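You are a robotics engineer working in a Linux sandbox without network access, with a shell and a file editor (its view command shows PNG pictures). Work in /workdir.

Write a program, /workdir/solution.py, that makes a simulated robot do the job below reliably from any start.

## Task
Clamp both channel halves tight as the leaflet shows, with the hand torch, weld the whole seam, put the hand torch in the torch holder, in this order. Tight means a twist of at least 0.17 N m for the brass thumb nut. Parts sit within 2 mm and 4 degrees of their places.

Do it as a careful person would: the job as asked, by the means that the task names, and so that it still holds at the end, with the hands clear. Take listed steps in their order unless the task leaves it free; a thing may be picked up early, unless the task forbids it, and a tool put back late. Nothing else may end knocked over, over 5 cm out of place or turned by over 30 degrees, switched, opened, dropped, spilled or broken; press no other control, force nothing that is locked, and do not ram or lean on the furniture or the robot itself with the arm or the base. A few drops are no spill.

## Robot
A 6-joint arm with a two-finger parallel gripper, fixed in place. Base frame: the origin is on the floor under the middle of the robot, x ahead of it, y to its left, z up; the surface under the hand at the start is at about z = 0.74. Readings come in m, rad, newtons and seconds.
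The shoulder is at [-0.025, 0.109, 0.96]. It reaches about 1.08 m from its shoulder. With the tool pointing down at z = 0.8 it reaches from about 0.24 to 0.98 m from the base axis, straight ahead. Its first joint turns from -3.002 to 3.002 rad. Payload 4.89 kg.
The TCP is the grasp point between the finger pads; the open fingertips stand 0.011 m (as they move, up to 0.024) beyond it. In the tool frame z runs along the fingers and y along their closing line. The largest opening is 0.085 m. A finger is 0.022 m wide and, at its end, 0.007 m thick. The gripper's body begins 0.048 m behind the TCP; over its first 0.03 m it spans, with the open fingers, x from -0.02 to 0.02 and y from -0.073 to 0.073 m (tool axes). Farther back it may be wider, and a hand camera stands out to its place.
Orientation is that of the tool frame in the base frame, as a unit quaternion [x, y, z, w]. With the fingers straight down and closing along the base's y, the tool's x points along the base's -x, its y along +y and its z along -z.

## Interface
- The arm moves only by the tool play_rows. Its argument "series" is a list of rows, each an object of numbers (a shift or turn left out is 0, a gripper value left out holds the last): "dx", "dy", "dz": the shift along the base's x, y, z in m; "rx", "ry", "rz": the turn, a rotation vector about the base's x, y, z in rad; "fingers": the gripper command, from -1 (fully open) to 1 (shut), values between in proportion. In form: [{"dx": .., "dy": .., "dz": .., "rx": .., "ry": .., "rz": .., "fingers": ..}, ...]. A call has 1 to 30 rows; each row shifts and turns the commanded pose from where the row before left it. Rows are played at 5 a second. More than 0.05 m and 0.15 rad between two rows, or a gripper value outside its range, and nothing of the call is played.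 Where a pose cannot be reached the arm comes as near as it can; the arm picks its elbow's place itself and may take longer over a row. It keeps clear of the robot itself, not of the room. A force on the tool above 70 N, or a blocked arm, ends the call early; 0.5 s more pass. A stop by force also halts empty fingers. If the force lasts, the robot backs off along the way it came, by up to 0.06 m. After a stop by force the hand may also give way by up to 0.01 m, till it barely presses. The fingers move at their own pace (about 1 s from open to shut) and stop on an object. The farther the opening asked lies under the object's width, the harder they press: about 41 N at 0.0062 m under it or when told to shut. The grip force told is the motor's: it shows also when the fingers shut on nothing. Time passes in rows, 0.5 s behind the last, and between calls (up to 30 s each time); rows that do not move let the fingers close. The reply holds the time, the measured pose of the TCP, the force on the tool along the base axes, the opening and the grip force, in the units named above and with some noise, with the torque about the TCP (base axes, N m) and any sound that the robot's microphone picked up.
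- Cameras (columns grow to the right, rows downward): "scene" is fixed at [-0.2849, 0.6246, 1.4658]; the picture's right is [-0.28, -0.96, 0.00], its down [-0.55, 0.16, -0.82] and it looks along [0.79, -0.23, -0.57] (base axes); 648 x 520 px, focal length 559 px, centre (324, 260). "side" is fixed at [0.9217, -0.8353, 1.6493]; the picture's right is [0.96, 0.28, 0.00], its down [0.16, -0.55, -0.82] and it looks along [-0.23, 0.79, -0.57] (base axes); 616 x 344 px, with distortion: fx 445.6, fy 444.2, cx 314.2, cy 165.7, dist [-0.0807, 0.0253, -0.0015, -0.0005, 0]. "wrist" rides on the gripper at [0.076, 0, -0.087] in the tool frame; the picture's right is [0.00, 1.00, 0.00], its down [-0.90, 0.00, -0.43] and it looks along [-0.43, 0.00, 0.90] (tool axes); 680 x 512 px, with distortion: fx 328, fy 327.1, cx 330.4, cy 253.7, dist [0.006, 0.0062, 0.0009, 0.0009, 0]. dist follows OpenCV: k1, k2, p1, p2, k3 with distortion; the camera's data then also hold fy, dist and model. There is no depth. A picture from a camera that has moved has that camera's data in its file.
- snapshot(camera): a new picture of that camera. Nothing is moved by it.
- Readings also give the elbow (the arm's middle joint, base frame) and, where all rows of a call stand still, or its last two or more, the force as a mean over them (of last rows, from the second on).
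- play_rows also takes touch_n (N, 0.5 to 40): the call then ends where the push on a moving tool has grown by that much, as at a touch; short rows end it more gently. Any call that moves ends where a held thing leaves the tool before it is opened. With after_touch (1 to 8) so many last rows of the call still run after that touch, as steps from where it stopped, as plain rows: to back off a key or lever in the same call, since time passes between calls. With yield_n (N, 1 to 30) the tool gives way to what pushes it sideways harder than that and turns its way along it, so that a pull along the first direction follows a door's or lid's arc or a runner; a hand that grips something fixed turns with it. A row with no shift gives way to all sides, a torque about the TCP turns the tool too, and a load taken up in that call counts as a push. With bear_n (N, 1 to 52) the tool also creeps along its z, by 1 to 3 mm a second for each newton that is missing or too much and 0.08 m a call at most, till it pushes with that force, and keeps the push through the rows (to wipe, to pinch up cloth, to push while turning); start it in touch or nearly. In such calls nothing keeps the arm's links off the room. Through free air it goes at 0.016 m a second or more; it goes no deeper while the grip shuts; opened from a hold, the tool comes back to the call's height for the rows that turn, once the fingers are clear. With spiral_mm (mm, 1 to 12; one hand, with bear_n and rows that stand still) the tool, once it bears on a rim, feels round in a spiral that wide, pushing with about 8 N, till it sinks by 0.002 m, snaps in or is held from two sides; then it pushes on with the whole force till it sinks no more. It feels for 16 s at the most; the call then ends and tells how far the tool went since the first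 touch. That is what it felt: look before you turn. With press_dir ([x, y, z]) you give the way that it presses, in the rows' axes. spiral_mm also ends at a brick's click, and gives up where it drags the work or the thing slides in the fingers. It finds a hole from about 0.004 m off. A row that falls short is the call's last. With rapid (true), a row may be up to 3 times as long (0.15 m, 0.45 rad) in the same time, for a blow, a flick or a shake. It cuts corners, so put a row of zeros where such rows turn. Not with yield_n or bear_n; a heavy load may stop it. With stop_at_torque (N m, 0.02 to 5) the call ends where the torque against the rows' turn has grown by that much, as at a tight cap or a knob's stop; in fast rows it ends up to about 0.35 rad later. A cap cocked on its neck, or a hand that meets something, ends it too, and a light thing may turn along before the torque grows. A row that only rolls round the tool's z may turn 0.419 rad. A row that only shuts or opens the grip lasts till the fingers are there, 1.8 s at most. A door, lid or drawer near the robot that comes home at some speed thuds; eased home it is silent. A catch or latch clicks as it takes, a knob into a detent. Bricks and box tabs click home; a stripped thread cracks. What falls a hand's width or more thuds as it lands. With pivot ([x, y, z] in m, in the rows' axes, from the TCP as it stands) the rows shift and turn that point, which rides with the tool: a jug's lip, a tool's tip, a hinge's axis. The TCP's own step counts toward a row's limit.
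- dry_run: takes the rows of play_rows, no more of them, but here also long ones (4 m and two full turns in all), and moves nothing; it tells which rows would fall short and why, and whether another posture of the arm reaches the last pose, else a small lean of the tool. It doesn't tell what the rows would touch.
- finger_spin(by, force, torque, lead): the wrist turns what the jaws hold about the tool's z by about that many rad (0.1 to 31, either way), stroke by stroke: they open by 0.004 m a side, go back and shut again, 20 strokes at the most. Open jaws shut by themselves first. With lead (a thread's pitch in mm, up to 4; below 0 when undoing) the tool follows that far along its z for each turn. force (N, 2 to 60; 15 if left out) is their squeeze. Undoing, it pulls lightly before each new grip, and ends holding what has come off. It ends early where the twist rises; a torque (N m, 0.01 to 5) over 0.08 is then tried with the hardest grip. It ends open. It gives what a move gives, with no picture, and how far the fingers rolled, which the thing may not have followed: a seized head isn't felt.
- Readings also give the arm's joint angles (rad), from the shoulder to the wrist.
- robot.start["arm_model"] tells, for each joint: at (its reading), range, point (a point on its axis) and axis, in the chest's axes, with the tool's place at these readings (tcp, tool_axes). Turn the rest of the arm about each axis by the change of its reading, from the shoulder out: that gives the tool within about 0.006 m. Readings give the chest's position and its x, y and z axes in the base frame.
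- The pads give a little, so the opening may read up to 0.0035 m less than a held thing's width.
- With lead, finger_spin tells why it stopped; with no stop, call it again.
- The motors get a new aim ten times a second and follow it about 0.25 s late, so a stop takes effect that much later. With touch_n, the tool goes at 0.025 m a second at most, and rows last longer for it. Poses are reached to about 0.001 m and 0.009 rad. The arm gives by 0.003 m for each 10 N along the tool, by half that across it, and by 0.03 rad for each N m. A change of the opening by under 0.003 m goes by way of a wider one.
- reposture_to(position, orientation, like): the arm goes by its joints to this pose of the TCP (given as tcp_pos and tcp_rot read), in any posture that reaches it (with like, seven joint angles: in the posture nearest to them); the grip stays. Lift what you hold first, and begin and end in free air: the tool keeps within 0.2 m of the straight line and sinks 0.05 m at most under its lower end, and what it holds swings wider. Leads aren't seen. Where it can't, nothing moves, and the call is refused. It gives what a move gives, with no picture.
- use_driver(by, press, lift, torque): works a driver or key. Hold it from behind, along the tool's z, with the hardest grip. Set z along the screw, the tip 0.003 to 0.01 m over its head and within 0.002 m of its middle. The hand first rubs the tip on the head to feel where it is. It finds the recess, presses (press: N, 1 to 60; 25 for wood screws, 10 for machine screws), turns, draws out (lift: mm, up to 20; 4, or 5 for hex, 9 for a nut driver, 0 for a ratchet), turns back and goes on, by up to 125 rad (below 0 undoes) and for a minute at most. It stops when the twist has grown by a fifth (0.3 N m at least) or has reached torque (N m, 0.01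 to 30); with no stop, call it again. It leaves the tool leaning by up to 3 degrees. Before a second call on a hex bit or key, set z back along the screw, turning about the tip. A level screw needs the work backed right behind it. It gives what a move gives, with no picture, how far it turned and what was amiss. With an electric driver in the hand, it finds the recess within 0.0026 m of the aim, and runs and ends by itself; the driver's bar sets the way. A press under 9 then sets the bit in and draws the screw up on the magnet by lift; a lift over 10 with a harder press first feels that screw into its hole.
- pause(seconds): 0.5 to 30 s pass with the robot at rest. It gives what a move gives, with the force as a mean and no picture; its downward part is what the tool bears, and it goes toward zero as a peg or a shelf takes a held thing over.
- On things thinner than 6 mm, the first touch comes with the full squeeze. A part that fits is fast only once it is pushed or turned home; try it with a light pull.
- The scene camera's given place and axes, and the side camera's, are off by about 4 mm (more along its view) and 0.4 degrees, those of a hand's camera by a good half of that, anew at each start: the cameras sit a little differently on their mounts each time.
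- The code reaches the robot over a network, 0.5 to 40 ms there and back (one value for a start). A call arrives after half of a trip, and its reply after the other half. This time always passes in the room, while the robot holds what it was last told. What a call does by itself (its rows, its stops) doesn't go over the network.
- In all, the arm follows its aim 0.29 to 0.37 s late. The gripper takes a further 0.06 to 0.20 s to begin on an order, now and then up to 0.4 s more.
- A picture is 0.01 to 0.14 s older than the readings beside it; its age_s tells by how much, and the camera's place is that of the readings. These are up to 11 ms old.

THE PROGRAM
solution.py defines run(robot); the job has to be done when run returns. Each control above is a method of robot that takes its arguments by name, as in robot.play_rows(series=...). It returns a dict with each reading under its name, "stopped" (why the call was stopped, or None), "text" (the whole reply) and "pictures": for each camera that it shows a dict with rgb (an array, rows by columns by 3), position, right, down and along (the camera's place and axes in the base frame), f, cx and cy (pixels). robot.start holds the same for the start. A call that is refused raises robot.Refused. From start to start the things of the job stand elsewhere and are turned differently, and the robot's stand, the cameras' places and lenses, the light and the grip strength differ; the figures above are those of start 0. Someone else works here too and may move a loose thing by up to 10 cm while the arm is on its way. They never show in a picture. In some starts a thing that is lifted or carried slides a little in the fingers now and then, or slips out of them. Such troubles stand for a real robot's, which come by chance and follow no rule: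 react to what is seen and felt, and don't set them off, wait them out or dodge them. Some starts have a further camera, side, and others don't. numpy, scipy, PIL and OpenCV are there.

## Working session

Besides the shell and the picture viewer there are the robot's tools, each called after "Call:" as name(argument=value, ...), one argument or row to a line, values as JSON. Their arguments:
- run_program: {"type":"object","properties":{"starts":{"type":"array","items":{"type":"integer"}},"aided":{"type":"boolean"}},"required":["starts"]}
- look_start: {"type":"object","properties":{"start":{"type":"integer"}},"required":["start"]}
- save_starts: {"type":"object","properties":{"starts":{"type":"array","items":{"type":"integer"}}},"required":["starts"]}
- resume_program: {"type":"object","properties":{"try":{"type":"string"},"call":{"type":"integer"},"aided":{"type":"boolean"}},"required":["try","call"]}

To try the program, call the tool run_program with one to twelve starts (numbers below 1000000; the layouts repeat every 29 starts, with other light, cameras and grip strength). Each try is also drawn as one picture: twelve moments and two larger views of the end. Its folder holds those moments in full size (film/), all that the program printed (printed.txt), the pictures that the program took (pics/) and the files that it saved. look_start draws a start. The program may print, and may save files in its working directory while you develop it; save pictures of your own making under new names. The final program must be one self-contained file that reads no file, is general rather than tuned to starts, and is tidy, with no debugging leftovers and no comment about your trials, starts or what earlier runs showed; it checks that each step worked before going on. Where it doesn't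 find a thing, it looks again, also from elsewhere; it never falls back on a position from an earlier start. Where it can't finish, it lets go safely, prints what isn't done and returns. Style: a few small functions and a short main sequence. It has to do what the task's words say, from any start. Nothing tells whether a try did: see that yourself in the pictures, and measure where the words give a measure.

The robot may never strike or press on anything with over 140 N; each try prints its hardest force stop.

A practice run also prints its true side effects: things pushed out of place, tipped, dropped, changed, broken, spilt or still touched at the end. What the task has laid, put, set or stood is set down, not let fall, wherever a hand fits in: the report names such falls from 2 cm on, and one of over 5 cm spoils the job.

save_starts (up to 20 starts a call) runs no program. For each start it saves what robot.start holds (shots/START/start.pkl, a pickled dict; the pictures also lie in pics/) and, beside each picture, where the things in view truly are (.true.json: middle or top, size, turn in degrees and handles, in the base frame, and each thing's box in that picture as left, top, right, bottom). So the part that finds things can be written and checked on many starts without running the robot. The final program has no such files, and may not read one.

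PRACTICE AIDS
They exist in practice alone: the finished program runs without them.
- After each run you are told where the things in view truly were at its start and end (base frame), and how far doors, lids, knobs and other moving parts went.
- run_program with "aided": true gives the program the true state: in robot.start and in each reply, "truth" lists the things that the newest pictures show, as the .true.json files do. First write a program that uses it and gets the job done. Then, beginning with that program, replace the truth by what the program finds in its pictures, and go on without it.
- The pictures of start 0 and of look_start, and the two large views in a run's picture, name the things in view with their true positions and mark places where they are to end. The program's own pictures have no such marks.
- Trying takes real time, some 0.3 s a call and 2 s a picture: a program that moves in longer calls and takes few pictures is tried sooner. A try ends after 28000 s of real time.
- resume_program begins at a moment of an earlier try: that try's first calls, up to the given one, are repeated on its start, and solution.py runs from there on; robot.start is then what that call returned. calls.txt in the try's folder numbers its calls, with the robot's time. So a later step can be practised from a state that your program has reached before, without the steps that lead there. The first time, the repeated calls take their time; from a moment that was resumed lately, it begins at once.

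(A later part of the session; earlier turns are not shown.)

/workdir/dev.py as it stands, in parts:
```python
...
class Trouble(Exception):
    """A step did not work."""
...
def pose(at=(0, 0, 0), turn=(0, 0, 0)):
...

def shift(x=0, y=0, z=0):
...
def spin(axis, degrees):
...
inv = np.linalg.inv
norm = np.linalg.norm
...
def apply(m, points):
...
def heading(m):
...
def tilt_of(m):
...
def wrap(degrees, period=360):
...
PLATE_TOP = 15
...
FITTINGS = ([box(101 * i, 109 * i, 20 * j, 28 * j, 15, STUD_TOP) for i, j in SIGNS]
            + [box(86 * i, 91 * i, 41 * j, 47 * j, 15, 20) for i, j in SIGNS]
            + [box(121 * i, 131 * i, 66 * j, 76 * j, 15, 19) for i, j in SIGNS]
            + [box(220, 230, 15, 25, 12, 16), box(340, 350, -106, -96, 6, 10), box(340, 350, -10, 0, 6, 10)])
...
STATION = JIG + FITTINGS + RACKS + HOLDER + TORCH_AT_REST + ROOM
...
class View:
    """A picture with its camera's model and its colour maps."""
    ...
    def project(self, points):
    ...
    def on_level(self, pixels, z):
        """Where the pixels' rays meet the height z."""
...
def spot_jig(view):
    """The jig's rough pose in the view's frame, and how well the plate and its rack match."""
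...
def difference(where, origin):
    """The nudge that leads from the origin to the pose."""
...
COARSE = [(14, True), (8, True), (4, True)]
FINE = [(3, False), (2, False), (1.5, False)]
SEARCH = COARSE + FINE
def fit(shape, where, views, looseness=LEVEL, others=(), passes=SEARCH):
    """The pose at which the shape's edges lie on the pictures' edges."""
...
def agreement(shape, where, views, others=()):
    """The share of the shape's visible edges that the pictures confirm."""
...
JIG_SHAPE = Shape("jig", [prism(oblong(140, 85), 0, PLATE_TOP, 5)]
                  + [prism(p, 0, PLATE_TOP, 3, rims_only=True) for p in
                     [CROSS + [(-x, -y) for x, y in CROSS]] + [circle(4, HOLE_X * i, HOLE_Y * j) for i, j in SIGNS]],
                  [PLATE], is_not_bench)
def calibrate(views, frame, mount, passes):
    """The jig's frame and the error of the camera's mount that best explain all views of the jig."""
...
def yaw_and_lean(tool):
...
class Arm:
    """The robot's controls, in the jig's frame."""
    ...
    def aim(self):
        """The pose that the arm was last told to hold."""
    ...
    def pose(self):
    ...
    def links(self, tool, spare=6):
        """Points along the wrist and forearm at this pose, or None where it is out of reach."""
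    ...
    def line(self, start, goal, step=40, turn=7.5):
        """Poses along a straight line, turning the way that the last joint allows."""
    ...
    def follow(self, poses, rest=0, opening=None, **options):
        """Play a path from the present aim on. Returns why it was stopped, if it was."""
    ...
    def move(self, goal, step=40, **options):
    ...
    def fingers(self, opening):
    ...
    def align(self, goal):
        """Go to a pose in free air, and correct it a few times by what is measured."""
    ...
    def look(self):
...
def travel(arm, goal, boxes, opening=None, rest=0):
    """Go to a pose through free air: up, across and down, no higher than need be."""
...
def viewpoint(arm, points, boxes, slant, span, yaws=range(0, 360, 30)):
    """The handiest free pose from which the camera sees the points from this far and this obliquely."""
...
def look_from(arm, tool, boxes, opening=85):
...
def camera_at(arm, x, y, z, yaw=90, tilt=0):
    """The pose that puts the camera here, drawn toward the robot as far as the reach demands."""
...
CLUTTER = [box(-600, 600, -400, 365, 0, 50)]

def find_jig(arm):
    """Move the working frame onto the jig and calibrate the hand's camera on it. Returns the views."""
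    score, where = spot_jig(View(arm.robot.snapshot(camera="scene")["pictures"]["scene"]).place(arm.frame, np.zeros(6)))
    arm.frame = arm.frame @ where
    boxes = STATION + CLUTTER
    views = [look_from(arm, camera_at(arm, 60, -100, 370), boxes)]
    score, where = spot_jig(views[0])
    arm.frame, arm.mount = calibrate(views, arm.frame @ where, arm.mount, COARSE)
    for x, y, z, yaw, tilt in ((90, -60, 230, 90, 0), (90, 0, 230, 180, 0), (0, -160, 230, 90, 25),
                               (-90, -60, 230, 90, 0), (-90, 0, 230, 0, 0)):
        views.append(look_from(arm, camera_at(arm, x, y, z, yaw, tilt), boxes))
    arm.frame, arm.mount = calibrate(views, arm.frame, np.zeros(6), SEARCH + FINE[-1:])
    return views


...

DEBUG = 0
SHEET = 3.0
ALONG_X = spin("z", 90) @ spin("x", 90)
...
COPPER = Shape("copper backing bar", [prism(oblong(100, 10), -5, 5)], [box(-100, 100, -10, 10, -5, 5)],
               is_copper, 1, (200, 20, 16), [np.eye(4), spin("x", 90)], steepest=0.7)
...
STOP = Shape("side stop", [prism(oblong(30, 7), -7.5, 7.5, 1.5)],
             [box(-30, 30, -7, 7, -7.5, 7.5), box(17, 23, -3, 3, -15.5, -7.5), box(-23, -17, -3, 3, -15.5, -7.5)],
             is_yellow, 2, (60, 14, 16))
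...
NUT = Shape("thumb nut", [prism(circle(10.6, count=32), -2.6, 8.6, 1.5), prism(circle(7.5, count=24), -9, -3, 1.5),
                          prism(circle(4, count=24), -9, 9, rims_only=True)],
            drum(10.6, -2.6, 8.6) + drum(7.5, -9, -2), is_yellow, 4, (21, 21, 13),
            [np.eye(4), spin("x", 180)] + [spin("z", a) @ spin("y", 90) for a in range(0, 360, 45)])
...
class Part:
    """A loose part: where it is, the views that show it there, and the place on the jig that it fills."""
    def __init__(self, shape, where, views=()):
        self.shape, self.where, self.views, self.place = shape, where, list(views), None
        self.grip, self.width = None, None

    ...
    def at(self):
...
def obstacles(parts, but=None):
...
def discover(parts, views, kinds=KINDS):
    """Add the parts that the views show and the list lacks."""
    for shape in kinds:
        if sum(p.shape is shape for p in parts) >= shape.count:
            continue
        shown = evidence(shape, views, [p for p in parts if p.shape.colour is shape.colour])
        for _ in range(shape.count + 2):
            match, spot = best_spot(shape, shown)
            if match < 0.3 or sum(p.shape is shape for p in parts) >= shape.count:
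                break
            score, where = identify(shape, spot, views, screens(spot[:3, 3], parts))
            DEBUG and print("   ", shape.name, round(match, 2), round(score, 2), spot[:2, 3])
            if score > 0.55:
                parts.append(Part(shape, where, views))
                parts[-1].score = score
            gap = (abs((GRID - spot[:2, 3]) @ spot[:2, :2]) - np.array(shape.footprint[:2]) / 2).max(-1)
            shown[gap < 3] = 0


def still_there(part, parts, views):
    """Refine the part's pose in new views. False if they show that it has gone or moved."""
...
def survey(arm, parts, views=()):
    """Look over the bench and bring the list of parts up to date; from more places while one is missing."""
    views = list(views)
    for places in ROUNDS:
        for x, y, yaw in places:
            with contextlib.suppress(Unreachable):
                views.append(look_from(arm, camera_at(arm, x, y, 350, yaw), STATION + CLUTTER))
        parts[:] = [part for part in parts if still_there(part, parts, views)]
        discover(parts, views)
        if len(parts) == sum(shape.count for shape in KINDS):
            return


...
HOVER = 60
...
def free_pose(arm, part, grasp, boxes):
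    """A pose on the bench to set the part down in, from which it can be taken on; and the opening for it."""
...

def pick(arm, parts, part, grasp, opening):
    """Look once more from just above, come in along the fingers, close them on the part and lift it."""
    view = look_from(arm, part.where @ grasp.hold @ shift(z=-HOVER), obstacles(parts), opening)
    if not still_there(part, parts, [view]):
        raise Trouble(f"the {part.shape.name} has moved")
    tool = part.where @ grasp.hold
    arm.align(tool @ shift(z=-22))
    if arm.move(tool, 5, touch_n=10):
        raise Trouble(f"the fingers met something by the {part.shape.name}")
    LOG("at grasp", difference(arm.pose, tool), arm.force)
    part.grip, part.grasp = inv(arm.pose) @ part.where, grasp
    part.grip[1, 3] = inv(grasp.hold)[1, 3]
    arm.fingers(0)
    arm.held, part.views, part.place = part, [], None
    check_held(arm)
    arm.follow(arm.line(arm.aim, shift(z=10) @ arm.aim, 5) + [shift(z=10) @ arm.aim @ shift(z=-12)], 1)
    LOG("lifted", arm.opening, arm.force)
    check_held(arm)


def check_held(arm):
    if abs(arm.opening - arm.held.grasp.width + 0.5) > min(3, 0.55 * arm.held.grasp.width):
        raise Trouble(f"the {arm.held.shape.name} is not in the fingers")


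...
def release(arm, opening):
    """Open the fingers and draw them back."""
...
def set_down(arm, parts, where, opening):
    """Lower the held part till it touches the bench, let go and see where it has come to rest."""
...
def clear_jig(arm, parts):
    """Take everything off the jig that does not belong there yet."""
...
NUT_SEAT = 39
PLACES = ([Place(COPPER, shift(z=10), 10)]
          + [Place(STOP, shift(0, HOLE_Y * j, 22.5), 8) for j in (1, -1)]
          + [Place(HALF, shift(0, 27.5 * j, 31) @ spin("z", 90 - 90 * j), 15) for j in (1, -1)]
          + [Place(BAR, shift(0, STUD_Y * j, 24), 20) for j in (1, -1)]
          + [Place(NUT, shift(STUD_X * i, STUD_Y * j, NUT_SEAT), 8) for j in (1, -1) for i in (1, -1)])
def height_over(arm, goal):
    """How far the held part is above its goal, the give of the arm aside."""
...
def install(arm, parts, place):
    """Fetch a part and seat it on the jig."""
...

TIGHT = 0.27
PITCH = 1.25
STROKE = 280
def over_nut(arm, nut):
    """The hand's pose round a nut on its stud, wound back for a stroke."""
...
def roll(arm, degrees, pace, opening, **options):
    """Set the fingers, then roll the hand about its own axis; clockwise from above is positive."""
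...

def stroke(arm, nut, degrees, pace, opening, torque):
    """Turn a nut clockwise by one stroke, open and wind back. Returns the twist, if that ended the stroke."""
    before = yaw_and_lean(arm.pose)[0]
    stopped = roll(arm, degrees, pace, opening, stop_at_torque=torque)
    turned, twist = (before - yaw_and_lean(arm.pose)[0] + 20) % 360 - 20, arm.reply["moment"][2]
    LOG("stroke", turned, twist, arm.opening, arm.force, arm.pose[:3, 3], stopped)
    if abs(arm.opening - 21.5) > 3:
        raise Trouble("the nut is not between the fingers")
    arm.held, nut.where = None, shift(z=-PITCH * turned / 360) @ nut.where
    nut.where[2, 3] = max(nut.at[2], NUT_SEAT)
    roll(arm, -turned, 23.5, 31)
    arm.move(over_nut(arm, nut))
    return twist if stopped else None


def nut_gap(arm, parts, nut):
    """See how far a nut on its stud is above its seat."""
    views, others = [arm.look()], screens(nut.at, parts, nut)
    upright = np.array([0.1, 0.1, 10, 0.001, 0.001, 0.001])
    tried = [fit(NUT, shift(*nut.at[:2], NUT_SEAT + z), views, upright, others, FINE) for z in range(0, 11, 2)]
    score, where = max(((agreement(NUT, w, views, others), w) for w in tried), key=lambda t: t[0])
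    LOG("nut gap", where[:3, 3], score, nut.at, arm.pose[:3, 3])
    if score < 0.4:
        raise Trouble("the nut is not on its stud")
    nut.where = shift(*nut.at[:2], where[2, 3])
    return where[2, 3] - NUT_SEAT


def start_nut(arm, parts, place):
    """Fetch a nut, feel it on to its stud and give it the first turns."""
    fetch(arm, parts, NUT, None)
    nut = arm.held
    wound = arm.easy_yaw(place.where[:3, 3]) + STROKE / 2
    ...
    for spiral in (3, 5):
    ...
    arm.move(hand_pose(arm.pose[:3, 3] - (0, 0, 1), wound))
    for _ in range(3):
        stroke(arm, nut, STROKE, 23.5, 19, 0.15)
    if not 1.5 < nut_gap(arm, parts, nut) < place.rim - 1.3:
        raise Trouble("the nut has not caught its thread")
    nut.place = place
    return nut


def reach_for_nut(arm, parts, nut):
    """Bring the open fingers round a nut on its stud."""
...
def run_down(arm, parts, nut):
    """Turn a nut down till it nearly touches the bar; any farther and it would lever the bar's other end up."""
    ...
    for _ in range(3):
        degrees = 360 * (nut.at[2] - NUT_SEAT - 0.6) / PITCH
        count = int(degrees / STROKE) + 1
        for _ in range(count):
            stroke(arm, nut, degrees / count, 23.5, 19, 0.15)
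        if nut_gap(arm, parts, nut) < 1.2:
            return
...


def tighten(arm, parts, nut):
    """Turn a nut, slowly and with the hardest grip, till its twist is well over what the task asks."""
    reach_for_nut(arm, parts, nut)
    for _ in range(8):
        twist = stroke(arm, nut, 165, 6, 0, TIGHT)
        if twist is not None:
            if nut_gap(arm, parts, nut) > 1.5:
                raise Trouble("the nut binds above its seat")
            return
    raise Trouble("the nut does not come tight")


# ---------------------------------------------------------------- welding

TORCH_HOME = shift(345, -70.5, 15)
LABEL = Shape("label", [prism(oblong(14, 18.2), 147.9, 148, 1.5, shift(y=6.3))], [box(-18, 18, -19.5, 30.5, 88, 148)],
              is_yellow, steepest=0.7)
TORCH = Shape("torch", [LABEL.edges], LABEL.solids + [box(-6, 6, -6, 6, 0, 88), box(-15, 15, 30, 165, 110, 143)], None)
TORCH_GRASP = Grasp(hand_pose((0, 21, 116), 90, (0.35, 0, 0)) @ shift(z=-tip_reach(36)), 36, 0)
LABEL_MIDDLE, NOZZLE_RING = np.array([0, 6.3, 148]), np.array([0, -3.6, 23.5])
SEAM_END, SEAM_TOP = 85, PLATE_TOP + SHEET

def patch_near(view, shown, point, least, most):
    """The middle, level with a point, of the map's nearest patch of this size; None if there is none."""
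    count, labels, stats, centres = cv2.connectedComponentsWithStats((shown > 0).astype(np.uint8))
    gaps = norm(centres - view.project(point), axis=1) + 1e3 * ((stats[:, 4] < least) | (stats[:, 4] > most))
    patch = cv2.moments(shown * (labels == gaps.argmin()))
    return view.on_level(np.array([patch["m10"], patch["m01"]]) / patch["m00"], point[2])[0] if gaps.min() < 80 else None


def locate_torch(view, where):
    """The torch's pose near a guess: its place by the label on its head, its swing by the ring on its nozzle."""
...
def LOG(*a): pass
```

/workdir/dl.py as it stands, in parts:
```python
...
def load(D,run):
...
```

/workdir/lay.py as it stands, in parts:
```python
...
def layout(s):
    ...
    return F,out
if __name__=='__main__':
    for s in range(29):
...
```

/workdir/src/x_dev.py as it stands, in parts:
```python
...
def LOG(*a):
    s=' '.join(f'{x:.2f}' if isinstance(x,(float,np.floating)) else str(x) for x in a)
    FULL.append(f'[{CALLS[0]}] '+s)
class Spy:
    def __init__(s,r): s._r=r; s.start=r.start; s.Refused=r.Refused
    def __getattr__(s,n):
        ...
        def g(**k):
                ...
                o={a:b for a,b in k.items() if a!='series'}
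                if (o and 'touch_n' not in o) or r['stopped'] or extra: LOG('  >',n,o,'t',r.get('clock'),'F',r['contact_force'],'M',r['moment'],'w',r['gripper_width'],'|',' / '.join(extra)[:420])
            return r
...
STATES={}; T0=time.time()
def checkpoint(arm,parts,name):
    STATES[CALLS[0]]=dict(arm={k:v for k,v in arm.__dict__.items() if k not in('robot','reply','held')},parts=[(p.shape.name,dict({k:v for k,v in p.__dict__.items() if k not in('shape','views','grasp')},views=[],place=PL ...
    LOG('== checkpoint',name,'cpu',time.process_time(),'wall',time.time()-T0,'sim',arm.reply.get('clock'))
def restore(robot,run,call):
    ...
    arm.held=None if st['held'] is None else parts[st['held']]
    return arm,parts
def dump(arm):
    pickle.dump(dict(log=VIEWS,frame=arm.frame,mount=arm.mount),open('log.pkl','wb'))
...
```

```bash
cd /workdir && python3 - <<'EOF'
import re
# ---- weld
s=open('src/j_weld.py').read()
s=s.replace('''    count, labels, stats, centres = cv2.connectedComponentsWithStats((shown > 0).astype(np.uint8))
    gaps = norm(centres - view.project(point), axis=1) + 1e3 * ((stats[:, 4] < least) | (stats[:, 4] > most))
    patch = cv2.moments(shown * (labels == gaps.argmin()))
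    return view.on_level(np.array([patch["m10"], patch["m01"]]) / patch["m00"], point[2])[0] if gaps.min() < 80 else None
''','''    _, labels, stats, centres = cv2.connectedComponentsWithStats((shown > 0).astype(np.uint8))
    gaps = norm(centres - view.project(point), axis=1)
    worth = np.bincount(labels.ravel(), shown.ravel()) / (gaps + 20) ** 2
    worth *= (stats[:, 4] > least) & (stats[:, 4] < most) & (gaps < 80)
    if not worth.any():
        return None
    patch = cv2.moments(shown * (labels == worth.argmax()))
    return view.on_level(np.array([patch["m10"], patch["m01"]]) / patch["m00"], point[2])[0]
''').replace("of the map's nearest patch of this size","of the map's strongest patch of this size near it")
s+='''

def see_torch_home(view):
    where = fit(LABEL, TORCH_HOME, [view])
    LOG("torch home", difference(where, TORCH_HOME), agreement(LABEL, where, [view]))
    if agreement(LABEL, where, [view]) < 0.5 or norm(difference(where, TORCH_HOME)[:2]) > 6:
        raise Trouble("the torch does not sit in its holder")
    return where


def take_torch(arm, parts):
    view = look_from(arm, TORCH_HOME @ TORCH_GRASP.hold @ shift(z=-HOVER), obstacles(parts), 60)
    grip(arm, Part(TORCH, see_torch_home(view)), TORCH_GRASP, 42)


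def hold_torch_at(arm, where):
    """Take the torch to a pose, and make up for how it has shifted in the fingers."""
    torch = arm.held
    for _ in range(3):
        if arm.move(where @ inv(torch.grip), 20, rest=2):
            raise Trouble(f"the torch was stopped: {arm.reply['stopped']}")
        check_held(arm)
        found = locate_torch(arm.look(), arm.pose @ torch.grip)
        miss = difference(found, arm.pose @ torch.grip)
        LOG("torch in hand", miss)
        torch.grip = inv(arm.pose) @ found
        if norm(miss[:3]) < 4:
            return


def carry_torch(arm, where):
    """Take the torch up, across above its holder's height and down to a pose."""
    now = arm.pose @ arm.held.grip
    hold_torch_at(arm, shift(*now[:2, 3], TORCH_CRUISE))
    arm.move(shift(*where[:2, 3], TORCH_CRUISE) @ inv(arm.held.grip), 25)
    hold_torch_at(arm, where)


def weld_pass(arm):
    """Touch down on one end of the seam, draw the nozzle along it at 3 cm a second and lift it off."""
    to_tool = inv(arm.held.grip)
    arm.align(shift(SEAM_END - 1.5, 0, SEAM_TOP + 5) @ to_tool)
    touched = arm.move(shift(z=-10) @ arm.aim, 1, touch_n=2)
    depth = (arm.pose @ arm.held.grip)[2, 3]
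    LOG("touch", (arm.pose @ arm.held.grip)[:3, 3], arm.force)
    if not touched or abs(depth - SEAM_TOP) > 4:
        raise Trouble("the nozzle does not meet the seam")
    path = [shift(x, 0, depth) @ to_tool for x in np.linspace(SEAM_END - 1.5, -SEAM_END - 1, 29)]
    stopped = arm.follow(path[:1] + path, bear_n=5, press_dir=[0, 0, -1])
    LOG("pass", (arm.pose @ arm.held.grip)[:3, 3], arm.force, stopped)
    arm.move(shift(z=15) @ arm.aim, 8)


def weld(arm, parts):
    if not arm.held:
        take_torch(arm, parts)
    carry_torch(arm, shift(z=SEAM_TOP + 15))
    weld_pass(arm)
    hold_torch_at(arm, shift(z=SEAM_TOP + 15))
    hold_torch_at(arm, shift(0, 40, 70))


def return_torch(arm, parts):
    carry_torch(arm, shift(z=TORCH_CRUISE - TORCH_HOME[2, 3]) @ TORCH_HOME)
    arm.move(shift(z=12) @ TORCH_HOME @ inv(arm.held.grip), 5, touch_n=6)
    if not arm.reply["stopped"]:
        arm.move(shift(z=-17) @ arm.aim, 2, touch_n=5)
    LOG("torch down", difference(arm.pose @ arm.held.grip, TORCH_HOME), arm.force)
    if height_over(arm, TORCH_HOME) > 4:
        raise Trouble("the torch does not go into its holder")
    release(arm, 60)
    see_torch_home(arm.look())
'''
s=s.replace("SEAM_END, SEAM_TOP = 85, PLATE_TOP + SHEET","SEAM_END, SEAM_TOP, TORCH_CRUISE = 85, PLATE_TOP + SHEET, 122")
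open('src/j_weld.py','w').write(s)

# ---- hand
s=open('src/g_hand.py').read()
a=s.index('def pick('); b=s.index('def check_held')
s=s[:a]+'''def grip(arm, part, grasp, run_in):
    """Come in along the fingers and close them on a part."""
    tool = part.where @ grasp.hold
    arm.align(tool @ shift(z=-run_in))
    if arm.move(tool, 5, touch_n=10):
        raise Trouble(f"the fingers met something by the {part.shape.name}")
    LOG("at grasp", difference(arm.pose, tool), arm.force)
    part.grip, part.grasp = inv(arm.pose) @ part.where, grasp
    part.grip[1, 3] = inv(grasp.hold)[1, 3]
    arm.fingers(0)
    arm.held, part.views, part.place = part, [], None
    check_held(arm)


def pick(arm, parts, part, grasp, opening):
    """Look once more from just above, grip the part and lift it."""
    view = look_from(arm, part.where @ grasp.hold @ shift(z=-HOVER), obstacles(parts), opening)
    if not still_there(part, parts, [view]):
        raise Trouble(f"the {part.shape.name} has moved")
    grip(arm, part, grasp, 22)
    arm.follow(arm.line(arm.aim, shift(z=10) @ arm.aim, 5) + [shift(z=10) @ arm.aim @ shift(z=-12)], 1)
    LOG("lifted", arm.opening, arm.force, arm.reply["grasp_force"])
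    check_held(arm)


'''+s[b:]
s=s.replace('''def check_held(arm):
    if abs(arm.opening - arm.held.grasp.width + 0.5) > min(3, 0.55 * arm.held.grasp.width):
''','''def is_held(arm):
    return abs(arm.opening - arm.held.grasp.width + 0.5) < min(3, 0.55 * arm.held.grasp.width)


def check_held(arm):
    if not is_held(arm):
''')
open('src/g_hand.py','w').write(s)

# ---- nuts
s=open('src/i_nuts.py').read()
s=s.replace("TIGHT = 0.27\n","")
a=s.index('def stroke('); b=s.index('def nut_gap')
s=s[:a]+'''def twist(arm, nut, degrees, pace, opening, torque):
    """Turn a nut clockwise. Returns by how many degrees, and whether the twist rose to the torque."""
    before = yaw_and_lean(arm.pose)[0]
    stopped = roll(arm, degrees, pace, opening, stop_at_torque=torque)
    turned = (before - yaw_and_lean(arm.pose)[0] + 20) % 360 - 20
    LOG("stroke", turned, arm.opening, arm.force, arm.pose[:3, 3], stopped)
    if abs(arm.opening - 21.5) > 3:
        raise Trouble("the nut is not between the fingers")
    arm.held, nut.where = None, shift(*nut.at[:2], max(nut.at[2] - PITCH * turned / 360, NUT_SEAT))
    return turned, "torque" in (stopped or "")


def wind_back(arm, nut, degrees):
    roll(arm, -degrees, 23.5, 31)
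    arm.move(over_nut(arm, nut))


def spin_down(arm, nut, degrees):
    """Turn a free-running nut by this much, stroke by stroke."""
    count = int(np.ceil(degrees / STROKE))
    for _ in range(count):
        wind_back(arm, nut, twist(arm, nut, degrees / count, 23.5, 19, 0.15)[0])


'''+s[b:]
s=s.replace('''    for _ in range(3):
        stroke(arm, nut, STROKE, 23.5, 19, 0.15)
''','''    spin_down(arm, nut, 3 * STROKE)
''').replace('''    nut.place = place
    return nut
''','''    nut.place = place
''')
s=s.replace('''        degrees = 360 * (nut.at[2] - NUT_SEAT - 0.6) / PITCH
        count = int(degrees / STROKE) + 1
        for _ in range(count):
            stroke(arm, nut, degrees / count, 23.5, 19, 0.15)
''','''        spin_down(arm, nut, 360 * (nut.at[2] - NUT_SEAT - 0.6) / PITCH)
''')
a=s.index('def tighten')
s=s[:a]+'''def tighten(arm, parts, nut):
    """Turn a nut with the hardest grip till it has twice taken a twist well over the task's 0.17 N m.

    The pads slip round the knurl at about 0.009 N m for each newton of grip, so a weak grip asks less.
    """
    reach_for_nut(arm, parts, nut)
    met = 0
    for _ in range(6):
        arm.fingers(0)
        torque, turned = float(np.clip(0.008 * arm.reply["grasp_force"], 0.19, 0.24)), 0
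        while met < 2 and turned < 190:
            degrees, rose = twist(arm, nut, 235 - turned, 8, None, torque)
            met, turned = met + rose, turned + max(degrees, 5)
        wind_back(arm, nut, turned)
        if met == 2:
            if nut_gap(arm, parts, nut) > 1.5:
                raise Trouble("the nut binds above its seat")
            return
    raise Trouble("the nut does not come tight")
'''
open('src/i_nuts.py','w').write(s)

# ---- find_jig
s=open('src/d_arm.py').read()
a=s.index('def find_jig')
s=s[:a]+'''def sight_jig(arm):
    """The jig's rough pose by the scene camera; while that is unsure, the hand moves off and looks too."""
    start, sightings = arm.aim, []
    for swing in (0, 25, -25, 50, -50):
        if swing:
            arm.move(spin("z", swing) @ shift(z=60) @ start, rest=2)
            sightings.append(spot_jig(arm.look()))
        picture = arm.robot.snapshot(camera="scene")["pictures"]["scene"]
        sightings.append(spot_jig(View(picture).place(arm.frame, np.zeros(6))))
        score, where = max(sightings, key=lambda sighting: sighting[0])
        if score > 0.72:
            return where
    raise Trouble("the jig is not in sight")


def find_jig(arm):
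    """Move the working frame onto the jig and calibrate the hand's camera on it. Returns the views."""
    arm.frame = arm.frame @ sight_jig(arm)
    boxes = STATION + CLUTTER
    views = [look_from(arm, camera_at(arm, 60, -100, 370), boxes)]
    arm.frame, arm.mount = calibrate(views, arm.frame @ spot_jig(views[0])[1], arm.mount, COARSE)
    for x, y, z, yaw, tilt in ((90, -60, 230, 90, 0), (90, 0, 230, 180, 0), (0, -160, 230, 90, 25),
                               (-90, -60, 230, 90, 0), (-90, 0, 230, 0, 0)):
        views.append(look_from(arm, camera_at(arm, x, y, z, yaw, tilt), boxes))
    arm.frame, arm.mount = calibrate(views, arm.frame, np.zeros(6), SEARCH + FINE[-1:])
    LOG("jig", agreement(JIG_SHAPE, np.eye(4), views, FITTINGS[:4]), arm.mount)
    if agreement(JIG_SHAPE, np.eye(4), views, FITTINGS[:4]) < 0.3:
        raise Trouble("the jig's outline does not fit the pictures")
    return views
'''
open('src/d_arm.py','w').write(s)
s=open('src/e_parts.py').read()
s=s.replace("DEBUG = 0\n","").replace('''            DEBUG and print("   ", shape.name, round(match, 2), round(score, 2), spot[:2, 3])
''','''            LOG("discover", shape.name, match, score, where[:3, 3], heading(where), tilt_of(where))
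''').replace("                parts[-1].score = score\n","").replace("self.grip, self.width = None, None","self.grip, self.grasp = None, None")
s=s.replace("parts[:] = [part for part in parts if still_there(part, parts, views)]","parts[:] = [part for part in parts if part.place or still_there(part, parts, views)]")
open('src/e_parts.py','w').write(s)
EOF
cat > src/k_main.py <<'EOF'


# ---------------------------------------------------------------- the job

def part_in(parts, place):
    return next((part for part in parts if part.place is place), None)


def fill(arm, parts, place):
    clear_jig(arm, parts)
    install(arm, parts, place)


def screw_on(arm, parts, place):
    clear_jig(arm, parts)
    if not part_in(parts, place):
        start_nut(arm, parts, place)
    run_down(arm, parts, part_in(parts, place))


def clamp(arm, parts, first, second):
    """Tighten a bar's two nuts in turn; the last round shows that both hold."""
    for place in (second, first, second):
        tighten(arm, parts, part_in(parts, place))


def free_hand(arm, parts):
    """After a mishap: draw back, and set down whatever the fingers still hold."""
    if arm.held and not is_held(arm):
        if arm.held in parts:
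            parts.remove(arm.held)
        arm.held = None
    if not arm.held:
        arm.fingers(min(arm.opening + 9, 85))
        arm.move(arm.aim @ shift(z=-45), 10)
    elif arm.held.shape is not TORCH:
        arm.move(shift(z=25) @ arm.aim, 5)
        arm.held.where = arm.pose @ arm.held.grip
        set_down(arm, parts, *free_pose(arm, arm.held, arm.held.grasp, obstacles(parts, arm.held)))


def persist(arm, parts, step, *places):
    """Do a step; after a mishap free the hand, see where everything is and try again."""
    for tries_left in range(4, -1, -1):
        try:
            return step(arm, parts, *places)
        except Trouble as trouble:
            LOG("TROUBLE", trouble)
            if not tries_left:
                raise
        with contextlib.suppress(Trouble):
            free_hand(arm, parts)
        if not arm.held:
            survey(arm, parts)


def let_go(arm, parts):
    """Leave things safe when the job cannot be finished."""
    with contextlib.suppress(Trouble, arm.robot.Refused):
        if arm.held and arm.held.shape is TORCH:
            return_torch(arm, parts)
        free_hand(arm, parts)
    with contextlib.suppress(Trouble, arm.robot.Refused):
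        if arm.held:
            arm.move(shift(z=-arm.aim[2, 3]) @ arm.aim, 5, touch_n=5)
            release(arm, min(arm.opening + 9, 85))


def steps():
    """The job's steps in their order: a name, a function and the places that it concerns."""
    for place in PLACES[:7]:
        yield f"seat a {place.shape.name}", fill, place
    for first, second in (PLACES[7:9], PLACES[9:]):
        yield "screw on a thumb nut", screw_on, first
        yield "screw on a thumb nut", screw_on, second
        yield "tighten a pair of thumb nuts", clamp, first, second
    yield "weld the seam", weld
    yield "put the torch in its holder", return_torch


def run(robot):
    robot = Spy(robot)  # DEV
    arm, parts, left = Arm(robot), [], list(steps())
    try:
        if RESUME: arm, parts, left = resume(robot, left)  # DEV
        else: survey(arm, parts, find_jig(arm))  # DEV
        while left:
            checkpoint(arm, parts, left)  # DEV
            persist(arm, parts, *left[0][1:])
            left.pop(0)
        arm.move(shift(z=60) @ arm.aim)
    except (Trouble, robot.Refused) as trouble:
        let_go(arm, parts)
        print(f"Stopped: {trouble}. Not done: {'; '.join(step[0] for step in left)}.")
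    finally: dump(arm)  # DEV
EOF
python3 - <<'EOF'
s=open('/workdir/src/x_dev.py').read()
s=s.replace("def checkpoint(arm,parts,name):\n    STATES[CALLS[0]]=dict(","RESUME=None\ndef resume(robot,left):\n    arm,parts=restore(robot,*RESUME); n=pickle.load(open(f'/workdir/runs/{RESUME[0]}/states.pkl','rb'))[RESUME[1]]['left']\n    return arm,parts,left[-n:]\ndef checkpoint(arm,parts,left):\n    name=left if isinstance(left,str) else left[0][0]; TAG[0]=name\n    STATES[CALLS[0]]=dict(left=len(left),torch=arm.held.grip if arm.held and arm.held.shape is TORCH else None,")
s=s.replace("held=parts.index(arm.held) if arm.held else None)","held=parts.index(arm.held) if arm.held in parts else None)")
s=s.replace("    return arm,parts\ndef dump","    if st.get('torch') is not None: arm.held=Part(TORCH,TORCH_HOME); arm.held.grip=st['torch']; arm.held.grasp=TORCH_GRASP\n    return arm,parts\ndef dump")
s=s.replace("    FULL.append(f'[{CALLS[0]}] '+s)","    FULL.append(f'[{CALLS[0]}] '+s)\n    if s.startswith('TROUBLE'): print(FULL[-1][:150])")
s=s.replace("if (o and 'touch_n' not in o) or r['stopped'] or extra:","if ('bear_n' in o) or (r['stopped'] and 'stop_at_torque' not in o) or extra:")
open('/workdir/src/x_dev.py','w').write(s)
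EOF
cat > mk.sh <<'EOF'
cat src/[a-w]_*.py > dev.py; echo 'def LOG(*a): pass' >> dev.py
cat src/[a-w]_*.py src/x_dev.py ${1:+src/$1.py} > solution.py
[ -n "$2" ] && echo "RESUME=('$2',$3)" >> solution.py
python3 -m pyflakes solution.py 2>/dev/null; python3 -c "import solution"
EOF
echo > src/y_none.py; sh mk.sh; python3 t11.py | cut -c1-150; python3 lay.py | cut -c1-330 | head -70
```

```text
15 [ 0.99 -2.02  1.41 -0.17 -0.35 -0.1 ] 0.97 ring [ 0.6  -1.87  1.7 ] 0 [0.01 0.04 0.1  0.04]
22 [ 1.33 -0.83 -0.28  0.05 -0.38  0.24] 0.83 ring [ 0.72 -1.43  1.24] 0 [0.06 0.71 3.27 5.09]
27 [ 1.31 -1.03 -0.04  0.16 -0.38  0.23] 0.84 ring [ 1.08 -1.67  1.98] 0 [0.03 0.1  0.29 0.15]
32 [ 1.92 -0.16  0.02  0.42 -0.51 -0.1 ] 0.8 ring [ 1.76 -0.94  1.45] 0 [0.05 0.31 0.22 0.66]
37 [ 1.07  0.07 -0.01  0.46 -0.37  0.14] 0.82 ring [ 0.49 -0.57  1.42] 1 [0.04 0.68 1.41 3.06]
47 [ 1.65  1.06 -0.19  0.93 -0.57 -0.14] 0.85 ring [ 0.59 -0.94  1.16] 1 [0.01 0.36 0.24 0.82]
57 [ 1.88  1.3  -0.11  0.99 -0.81 -0.17] 0.85 ring [ 0.41 -1.16  1.71] 1 [0.07 0.67 1.13 2.73]
62 [ 2.71  0.9   0.02  0.96 -0.96 -0.39] 0.86 ring [ 0.91 -1.37  2.13] 1 [0.02 0.62 1.57 3.12]
68 [ 2.46  0.82 -0.06  0.83 -0.81 -0.22] 0.83 ring [ 1.04 -1.08  1.66] 1 [0.07 0.34 0.51 1.17]
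71 [ 1.88 -0.99  0.06  0.02 -0.62  0.2 ] 0.82 ring [ 0.9  -1.63  0.97] 0 [0.   0.06 0.17 0.05]
75 [ 1.34 -2.37  1.45 -0.06 -0.55  0.05] 0.96 ring [ 1.24 -1.66  1.87] 0 [0.01 0.04 0.06 0.02]
0 R-200,-665 B-327,29,6y-10 B-280,116,18y0 N-100,-98,9 N67,-153,9 N-4,-4,14 N316,-155,9 S154,-153,11y32 S431,84,11y-4 H-275,-267,16y69 H-288,-85,16y-23
1 R-200,-665 B-216,-291,6y48 B-280,64,18y0 N-87,-1,16T15 N99,-130,9 N166,-142,9 N282,-158,9 S225,115,15y0 S476,47,11y-76 H-289,-9,16y-5 H32,-248,16y-9
2 R-150,-665 B5,-157,6y-2 B-280,116,18y0 N400,-87,9 N167,-13,11T90 N-62,-1,16T15 N163,54,11T90 S217,-176,11y-47 S291,-15,11y-82 H-328,-191,16y7 H-238,-17,16y3
3 R-150,-665 B-402,-70,6y-17 B-280,116,18y0 N209,-120,9 N347,-120,9 N231,67,21 N409,-39,9 S202,-231,11y62 S33,220,11y49 H-281,-209,16y5 H74,-228,16y3
4 R-200,-715 B-280,64,18y0 B-280,116,18y0 N36,-155,9 N94,-148,9 N291,-130,9 N367,-129,9 S185,-119,11y10 S44,202,11y56 H-105,-223,16y-82 H-322,-80,16y11
5 R-50,-765 B-192,-259,6y23 B-280,116,18y0 N361,-125,9 N298,-87,9 N165,-35,9 N-39,-1,16T15 S126,-151,11y-49 S406,120,11y69 H-300,-102,16y0 H-281,-10,16y-1
6 R-100,-665 B-281,54,18y1 B-280,116,18y0 N202,-170,9 N-67,108,11T90 N301,-96,9 N158,53,9 S89,-130,11y32 S462,-16,11y-50 H-146,-221,16y-41 H-288,-59,16y26
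7 R-100,-715 B-279,64,18y0 B-280,116,18y0 N152,-125,9 N218,-179,9 N217,37,21 N407,-16,9 S66,-183,11y49 S-34,225,11y77 H-297,-17,16y13 H-164,-116,16y-2
8 R-0,-815 B-315,17,6y-2 B-280,116,18y0 N240,-73,21 N223,-18,21 N215,74,21 N40,224,9 S153,-15,11y81 S225,115,15y0 H112,-242,16y3 H-256,-132,16y-3
9 R-100,-665 B-272,-66,6y1 B-280,64,18y0 N-9,-9,16T90 N122,-98,9 N221,-49,21 N216,13,21 S362,-175,11y-74 S437,-20,11y42 H-262,-202,16y59 H-260,-2,16y-2
10 R-100,-715 B-330,-4,6y5 B-280,116,18y0 N71,-125,9 N267,-118,9 N35,-107,9 N153,-36,9 S338,-165,11y-49 S439,-76,11y58 H-235,-278,16y-37 H-206,-141,16y-12
11 R-100,-765 B-298,-1,6y-1 B-280,116,18y0 N166,-77,11T90 N296,-144,9 N200,-43,21 N288,50,9 S212,-178,11y-75 S225,115,15y0 H-279,-175,16y77 H-93,-200,16y80
12 R-250,-665 B-286,23,6y5 B-280,116,18y0 N-38,-150,9 N-21,-99,9 N299,-91,11T90 N418,-12,9 S54,-171,11y84 S-60,227,11y80 H-93,-280,16y7 H-294,-141,16y-29
13 R-150,-665 B-280,64,18y0 B-281,117,18y3 N176,-183,9 N100,-168,9 N339,-123,9 N299,-2,12T161 S159,-94,11y70 S350,132,11y14 H-78,-201,16y48 H-321,-16,16y-19
14 R-100,-665 B-281,64,18y0 B-280,116,18y0 N-107,-138,9 N91,-156,9 N197,-179,9 N433,21,9 S35,-118,11y-3 S377,-177,11y-67 H-233,-151,16y-66 H-263,-14,16y0
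15 R-50,-665 B-280,64,18y0 B-280,116,18y0 N243,5,21 N198,74,21 N390,-108,9 N413,11,9 S251,-173,11y-50 S151,-13,11y-87 H-114,-244,16y74 H-245,-59,16y-14
16 R-151,-715 B-281,64,18y0 B-280,116,18y0 N21,-112,9 N-6,12,16T90 N251,-172,9 N228,6,21 S52,202,11y54 S464,6,11y-6 H-190,-151,16y11 H-298,-14,16y-9
17 R150,-665 B-345,-39,6y-3 B-343,34,6y-10 N258,-153,9 N105,-112,9 N162,37,11T90 N213,41,21 S169,-155,11y51 S-19,228,11y-22 H-183,-283,16y-1 H-309,-139,16y-20
18 R-100,-765 B-344,76,18y0 B-332,129,18y0 N147,-175,9 N-10,-161,9 N297,-100,11T90 N162,48,9 S58,-120,11y2 S443,45,11y-1 H-220,-241,16y-19 H-314,-54,16y-34
19 R-100,-765 B-280,64,18y0 B-280,116,18y0 N-81,-147,9 N338,-144,9 N436,-26,9 N53,196,9 S141,-193,11y-44 S265,-135,11y25 H-250,-248,16y80 H-319,-26,16y5
20 R-100,-665 B-280,64,18y0 B-313,122,18y-8 N259,-167,9 N282,-133,9T180 N229,-7,21 N9,11,14 S199,-163,11y71 S168,-12,11y87 H71,-162,16y-12 H-338,-64,16y-62
21 R-100,-715 B-172,-197,6y-17 B-280,116,18y0 N20,-164,9 N28,-1,16T14 N243,-45,21 N206,33,21 S207,-176,11y38 S466,-56,11y13 H-369,-151,16y-73 H-290,-10,16y-4
22 R-50,-765 B-370,68,16y7T5 B-280,116,18y0 N100,-140,9 N199,-122,9 N65,-97,9 N163,-24,9 S461,-32,11y-83 S128,250,11y-59 H-164,-250,16y-75 H-290,-93,16y2
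23 R-100,-715 B-318,-31,6y-1 B-280,116,18y0 N158,-77,9 N223,-42,21 N298,-112,12T162 N291,6,9 S20,197,11y-27 S452,-6,11y75 H-223,-185,16y78 H-10,-242,16y-6
24 R-151,-715 B-153,-59,6y-90 B-280,116,18y0 N89,-136,9 N28,0,16T14 N333,-128,9 N49,196,9 S8,-167,11y-18 S280,-175,11y-55 H-303,-235,16y-90 H-281,-21,16y-20
25 R-150,-665 B-279,64,18y0 B-280,116,18y0 N-99,-143,9 N25,-114,9 N168,-76,11T90 N50,105,11T90 S267,-177,11y36 S291,-103,11y-88 H-223,-209,16y83 H-277,-30,16y-8
26 R-150,-765 B-280,64,18y0 B-280,116,18y0 N96,-172,9 N279,-155,9 N227,-116,11T90 N437,-35,9 S225,65,15y0 S-27,224,11y-59 H-224,-159,16y-66 H-296,-13,16y7
27 R-100,-665 B-281,64,18y0 B-280,116,18y0 N247,-76,21 N213,45,21 N297,-3,11T90 N390,35,9 S134,-192,11y0 S224,115,15y0 H-187,-194,16y58 H-316,-11,16y5
28 R-200,-665 B-280,64,18y0 B-280,116,18y0 N34,-171,9 N66,-127,9 N392,-110,9 N228,60,21 S-47,212,11y0 S225,115,15y0 H-352,-74,16y-26 H-100,-230,16y-30
```

```bash
cd /workdir && cat lay.py; cat > fake.py <<'EOF'
"""Kinematic dry run of the whole plan on the true layouts (no pictures, no physics)."""
import dev as D; from dev import *; from lay import layout; from truthlib import *; import time,sys
np.set_printoptions(precision=0,suppress=True,linewidth=200)
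class Fake:
    class Refused(Exception): pass
    def __init__(s,st): s.start=st; s.r=dict(st); s.t=0; s.w=85; s.force_w=None
    def play_rows(s,series,**k):
        p=np.array(s.r['tcp_pos']); R=Rotation.from_quat(s.r['tcp_rot']); stop=None
        for row in series:
            d=np.array([row[a] for a in('dx','dy','dz')]); r=np.array([row[a] for a in('rx','ry','rz')])
            assert norm(d)<=0.05 and (norm(r)<=0.15 or (norm(r)<0.419 and norm(d)<1e-4)),(d,r)
            p=p+d; R=Rotation.from_rotvec(r)*R; s.t+=0.2
            if 'fingers' in row: s.w=(1-row['fingers'])*42.5; s.t+=0.6
            if k.get('stop_at_torque',0)>0.17: stop='torque'
        s.t+=0.55
        s.r=dict(s.r,tcp_pos=p,tcp_rot=R.as_quat(),gripper_width=s.w/1000,stopped=stop,grasp_force=30); return s.r
def sim(s,edit=None,upto=None):
    r=Fake(start(s)); arm=Arm(r); F,o=layout(s); arm.frame=F; out=[]
    parts=[Part(sh,m@shift(z=4*(sh is STOP))@spin('y',t if sh is NUT else 0)) for sh,m,t in o]+[Part(COPPER,shift(0,135,17))]
    if edit: edit(parts)
    def log(*a):
        if a[0] in('restage','TROUBLE','NOTE'): out.append(' '.join(f'{x:.0f}' if isinstance(x,float) else str(x) for x in a))
    D.LOG=log
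    Arm.look=lambda self:None; D.still_there=lambda *a:True; D.is_held=lambda a:True; D.survey=lambda *a:None
    Arm.opening=property(lambda a:max(a.robot.w,a.held.grasp.width if a.held else 21.5 if a.robot.w<20 else 0))
    def inspect(arm,parts,part):
        yaws=np.arange(0,360,30)
        for slant in (38,20):
            tool=viewpoint(arm,apply(part.where,part.shape.points[::9]),obstacles(parts),slant,165,yaws); look_from(arm,tool,obstacles(parts))
            if tilt_of(part.where)<.1: return
            yaws=yaws[abs(wrap(yaws-yaw_and_lean(tool)[0]))>70]
    D.inspect=inspect
    D.carry=lambda arm,parts,where:travel(arm,where@inv(arm.held.grip),obstacles(parts,arm.held),rest=2)
    def feel(arm,goal,rim,sp): arm.move(shift(z=6.5*(arm.held.shape is NUT))@goal@inv(arm.held.grip)); return 'x'
    D.feel_in=D.lay_against_stop=feel
    def seated(arm,parts,part,goal): part.where=goal
    D.check_seated=seated; D.nut_gap=lambda a,p,n:n.at[2]-NUT_SEAT
    D.see_torch_home=lambda v:TORCH_HOME; D.locate_torch=lambda v,w:w
    def wp(arm):
        for x in (85,-85):
            if arm.links(shift(x,0,18)@inv(arm.held.grip)) is None: log('NOTE','seam out of reach')
    D.weld_pass=wp
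    if hasattr(D,'bead_is_whole'): D.bead_is_whole=lambda *a:True
    t0=time.process_time()
    for st in list(steps())[:upto]:
        try: st[1](arm,parts,*st[2:])
        except Trouble as e: out.append(f'FAIL {st[0]}: {e}'); break
        if st[1] is weld:
            for z in (0,107):
                if arm.links(shift(z=z)@TORCH_HOME@TORCH_GRASP.hold) is None: log('NOTE','torch out of reach',z)
    return f'{s} cpu {time.process_time()-t0:.0f} sim {r.t:.0f} '+''.join('\n    '+x.replace('restage ','') for x in out)
if __name__=='__main__':
    from multiprocessing import Pool
    for x in Pool(2).imap(sim,[int(a) for a in sys.argv[1:]] or range(29)): print(x,flush=True)
EOF
(OMP_NUM_THREADS=1 python3 fake.py > v/fake.txt 2>&1 &); sleep 45; cat v/fake.txt
```

```text
import dev as D; from dev import *; from truthlib import *
key={'copper':COPPER,'blue':BAR,'steel':HALF,'side':STOP,'brass':NUT}
def layout(s):
    T=truth(s); j=[t for t in T if t['name']=='seam jig'][0]; tor=[t for t in T if t['name']=='hand torch'][0]
    F=pose((1e3*j['centre'][0],1e3*j['centre'][1],740))@spin('z',j['yaw'])
    if apply(inv(F),1e3*np.array(tor['centre']))[0]<0: F=F@spin('z',180)
    out=[]
    for t in T:
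        sh=key.get(t['name'].split()[0])
        if sh: out.append((sh,inv(F)@pose(1e3*np.array(t['centre']))@spin('z',t['yaw']),t['tilt']))
    return F,out
if __name__=='__main__':
    for s in range(29):
        F,o=layout(s); r=apply(inv(F),(0,0,0))
        print(s,f"R{r[0]:.0f},{r[1]:.0f}",' '.join(f"{sh.name.split()[-1][0].upper()}{m[0,3]:.0f},{m[1,3]:.0f},{m[2,3]:.0f}"+(f"y{wrap(heading(m),180):.0f}" if sh is not NUT else '')+(f"T{t}" if t else '') for sh,m,t in o if sh is not COPPER))
0 cpu 3 sim 22 
    thumb nut [-4. -4. 14.] 0 lean [ 0. -0.  0.] 22 31 to [ -40. -210.    9.] 0
    FAIL seat a copper backing bar: the copper backing bar cannot be reached
1 cpu 12 sim 33 
    thumb nut [-87.  -1.  16.] 15 lean [23. 16.  0.] 22 27 to [-280. -150.    9.] 0
    FAIL seat a copper backing bar: the copper backing bar cannot be reached
2 cpu 6 sim 33 
    thumb nut [-62.  -1.  16.] 15 lean [-1.  3.  0.] 22 38 to [ 160. -270.    9.] 0
    FAIL seat a copper backing bar: the copper backing bar cannot be reached
3 cpu 0 sim 0 
    FAIL seat a copper backing bar: the copper backing bar cannot be reached
4 cpu 0 sim 0 
    FAIL seat a copper backing bar: the copper backing bar cannot be reached
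5 cpu 6 sim 33 
    thumb nut [-39.  -1.  16.] 15 lean [1. 3. 0.] 22 38 to [  40. -240.    9.] 0
    FAIL seat a copper backing bar: the copper backing bar cannot be reached
6 cpu 0 sim 0 
    FAIL seat a copper backing bar: the copper backing bar cannot be reached
7 cpu 0 sim 0 
    FAIL seat a copper backing bar: the copper backing bar cannot be reached
8 cpu 0 sim 0 
    FAIL seat a copper backing bar: the copper backing bar cannot be reached
9 cpu 8 sim 41 
    thumb nut [-9. -9. 16.] 90 lean [0. 0. 0.] 18 34 to [ 160. -210.   10.] 90
    FAIL seat a copper backing bar: the copper backing bar cannot be reached
10 cpu 0 sim 0 
    FAIL seat a copper backing bar: the copper backing bar cannot be reached
11 cpu 0 sim 0 
    FAIL seat a copper backing bar: the copper backing bar cannot be reached
12 cpu 0 sim 0 
    FAIL seat a copper backing bar: the copper backing bar cannot be reached
13 cpu 0 sim 0 
    FAIL seat a copper backing bar: the copper backing bar cannot be reached
14 cpu 0 sim 0 
    FAIL seat a copper backing bar: the copper backing bar cannot be reached
15 cpu 0 sim 0 
    FAIL seat a copper backing bar: the copper backing bar cannot be reached
16 cpu 8 sim 36 
    thumb nut [-6. 12. 16.] 90 lean [ 0. -0.  0.] 18 34 to [ 120. -210.   10.] 90
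    FAIL seat a copper backing bar: the copper backing bar cannot be reached
17 cpu 0 sim 0 
    FAIL seat a copper backing bar: the copper backing bar cannot be reached
18 cpu 0 sim 0 
    FAIL seat a copper backing bar: the copper backing bar cannot be reached
19 cpu 0 sim 0 
    FAIL seat a copper backing bar: the copper backing bar cannot be reached
20 cpu 15 sim 25 
    thumb nut [ 9. 11. 14.] 0 lean [ 0. -0.  0.] 22 27 to [-120. -210.    9.] 0
    FAIL seat a copper backing bar: the copper backing bar cannot be reached
21 cpu 10 sim 28 
    thumb nut [28. -1. 16.] 14 lean [ 1. -4.  0.] 22 38 to [  80. -270.    9.] 0
    FAIL seat a copper backing bar: the copper backing bar cannot be reached
22 cpu 0 sim 0 
    FAIL seat a copper backing bar: the copper backing bar cannot be reached
23 cpu 0 sim 0 
    FAIL seat a copper backing bar: the copper backing bar cannot be reached
```

Call:
run_program(
  starts=[39],
  aided=true,
)

```text
start 39: the program ran to its end; ended at 348 s after 187 calls; force stops 0; side effects: none; picture: runs/016_start39/film.png
truly, at the start (base frame, m): copper backing bar middle [0.85, -0.1, 0.757], turned -90.0 degrees; side stop middle [0.639, -0.539, 0.751], turned -32.0 degrees; steel channel half middle [0.437, 0.135, 0.756], turned -127.0 degrees; blue hold-down bar middle [0.711, 0.23, 0.746], turned -85.0 degrees; side stop middle [0.55, -0.438, 0.751], turned -139.0 degrees; steel channel half middle [0.574, 0.106, 0.756], turned -102.0 degrees; blue hold-down bar middle [0.831, 0.18, 0.758], turned -90.0 degrees; brass thumb nut middle [0.679, -0.253, 0.749], turned 123.0 degrees; brass thumb nut middle [0.59, -0.171, 0.749], turned 95.0 degrees; brass thumb nut middle [0.597, -0.367, 0.749], turned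 -75.0 degrees; brass thumb nut middle [0.608, -0.135, 0.749], turned -99.0 degrees; hand torch middle [0.716, -0.445, 0.829], turned -90.0 degrees; seam jig middle [0.715, -0.1, 0.759], turned -90.0 degrees; torch holder top [0.695, -0.445, 0.747], turned -90.0 degrees
truly, at the end (base frame, m): copper backing bar middle [0.715, -0.1, 0.75], turned -90.0 degrees; side stop middle [0.639, -0.539, 0.751], turned -32.0 degrees; steel channel half middle [0.437, 0.135, 0.756], turned -127.0 degrees; blue hold-down bar middle [0.711, 0.23, 0.746], turned -85.0 degrees; side stop middle [0.739, -0.127, 0.762], turned 147.0 degrees; steel channel half middle [0.574, 0.106, 0.756], turned -102.0 degrees; blue hold-down bar middle [0.831, 0.18, 0.758], turned -90.0 degrees; brass thumb nut middle [0.679, -0.253, 0.749], turned 123.0 degrees; brass thumb nut middle [0.59, -0.171, 0.749], turned 95.0 degrees; brass thumb nut middle [0.597, -0.367, 0.749], turned -75.0 degrees; brass thumb nut middle [0.608, -0.135, 0.749], turned -99.0 degrees; hand torch middle [0.716, -0.445, 0.829], turned -90.0 degrees; seam jig middle [0.715, -0.1, 0.759], turned -90.0 degrees; torch holder top [0.695, -0.445, 0.747], turned -90.0 degrees; hand torch cable middle [0.936, -0.316, 0.773]
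[56] TROUBLE stopped on the way: stopped in row 8: the held thing left the tool; the commanded pose is now the measured one
[100] TROUBLE the side stop does not sit in its place
[127] TROUBLE stopped on the way: stopped in row 9: the held thing left the tool; the commanded pose is now the measured one
[165] TROUBLE stopped on the way: stopped in row 11: the held thing left the tool; the commanded pose is now the measured one
[185] TROUBLE the side stop has moved
Stopped: the side stop has moved. Not done: seat a side stop; seat a side stop; seat a channel half; seat a channel half; seat a hold-down bar; seat a hold-down bar; screw on a thumb nut; screw on a thumb nut; tighten a pair of thumb nuts; screw on a thumb nut; screw on a thumb nut; tighten a pair of thumb nuts; weld the seam; put the torch in its holder.
```

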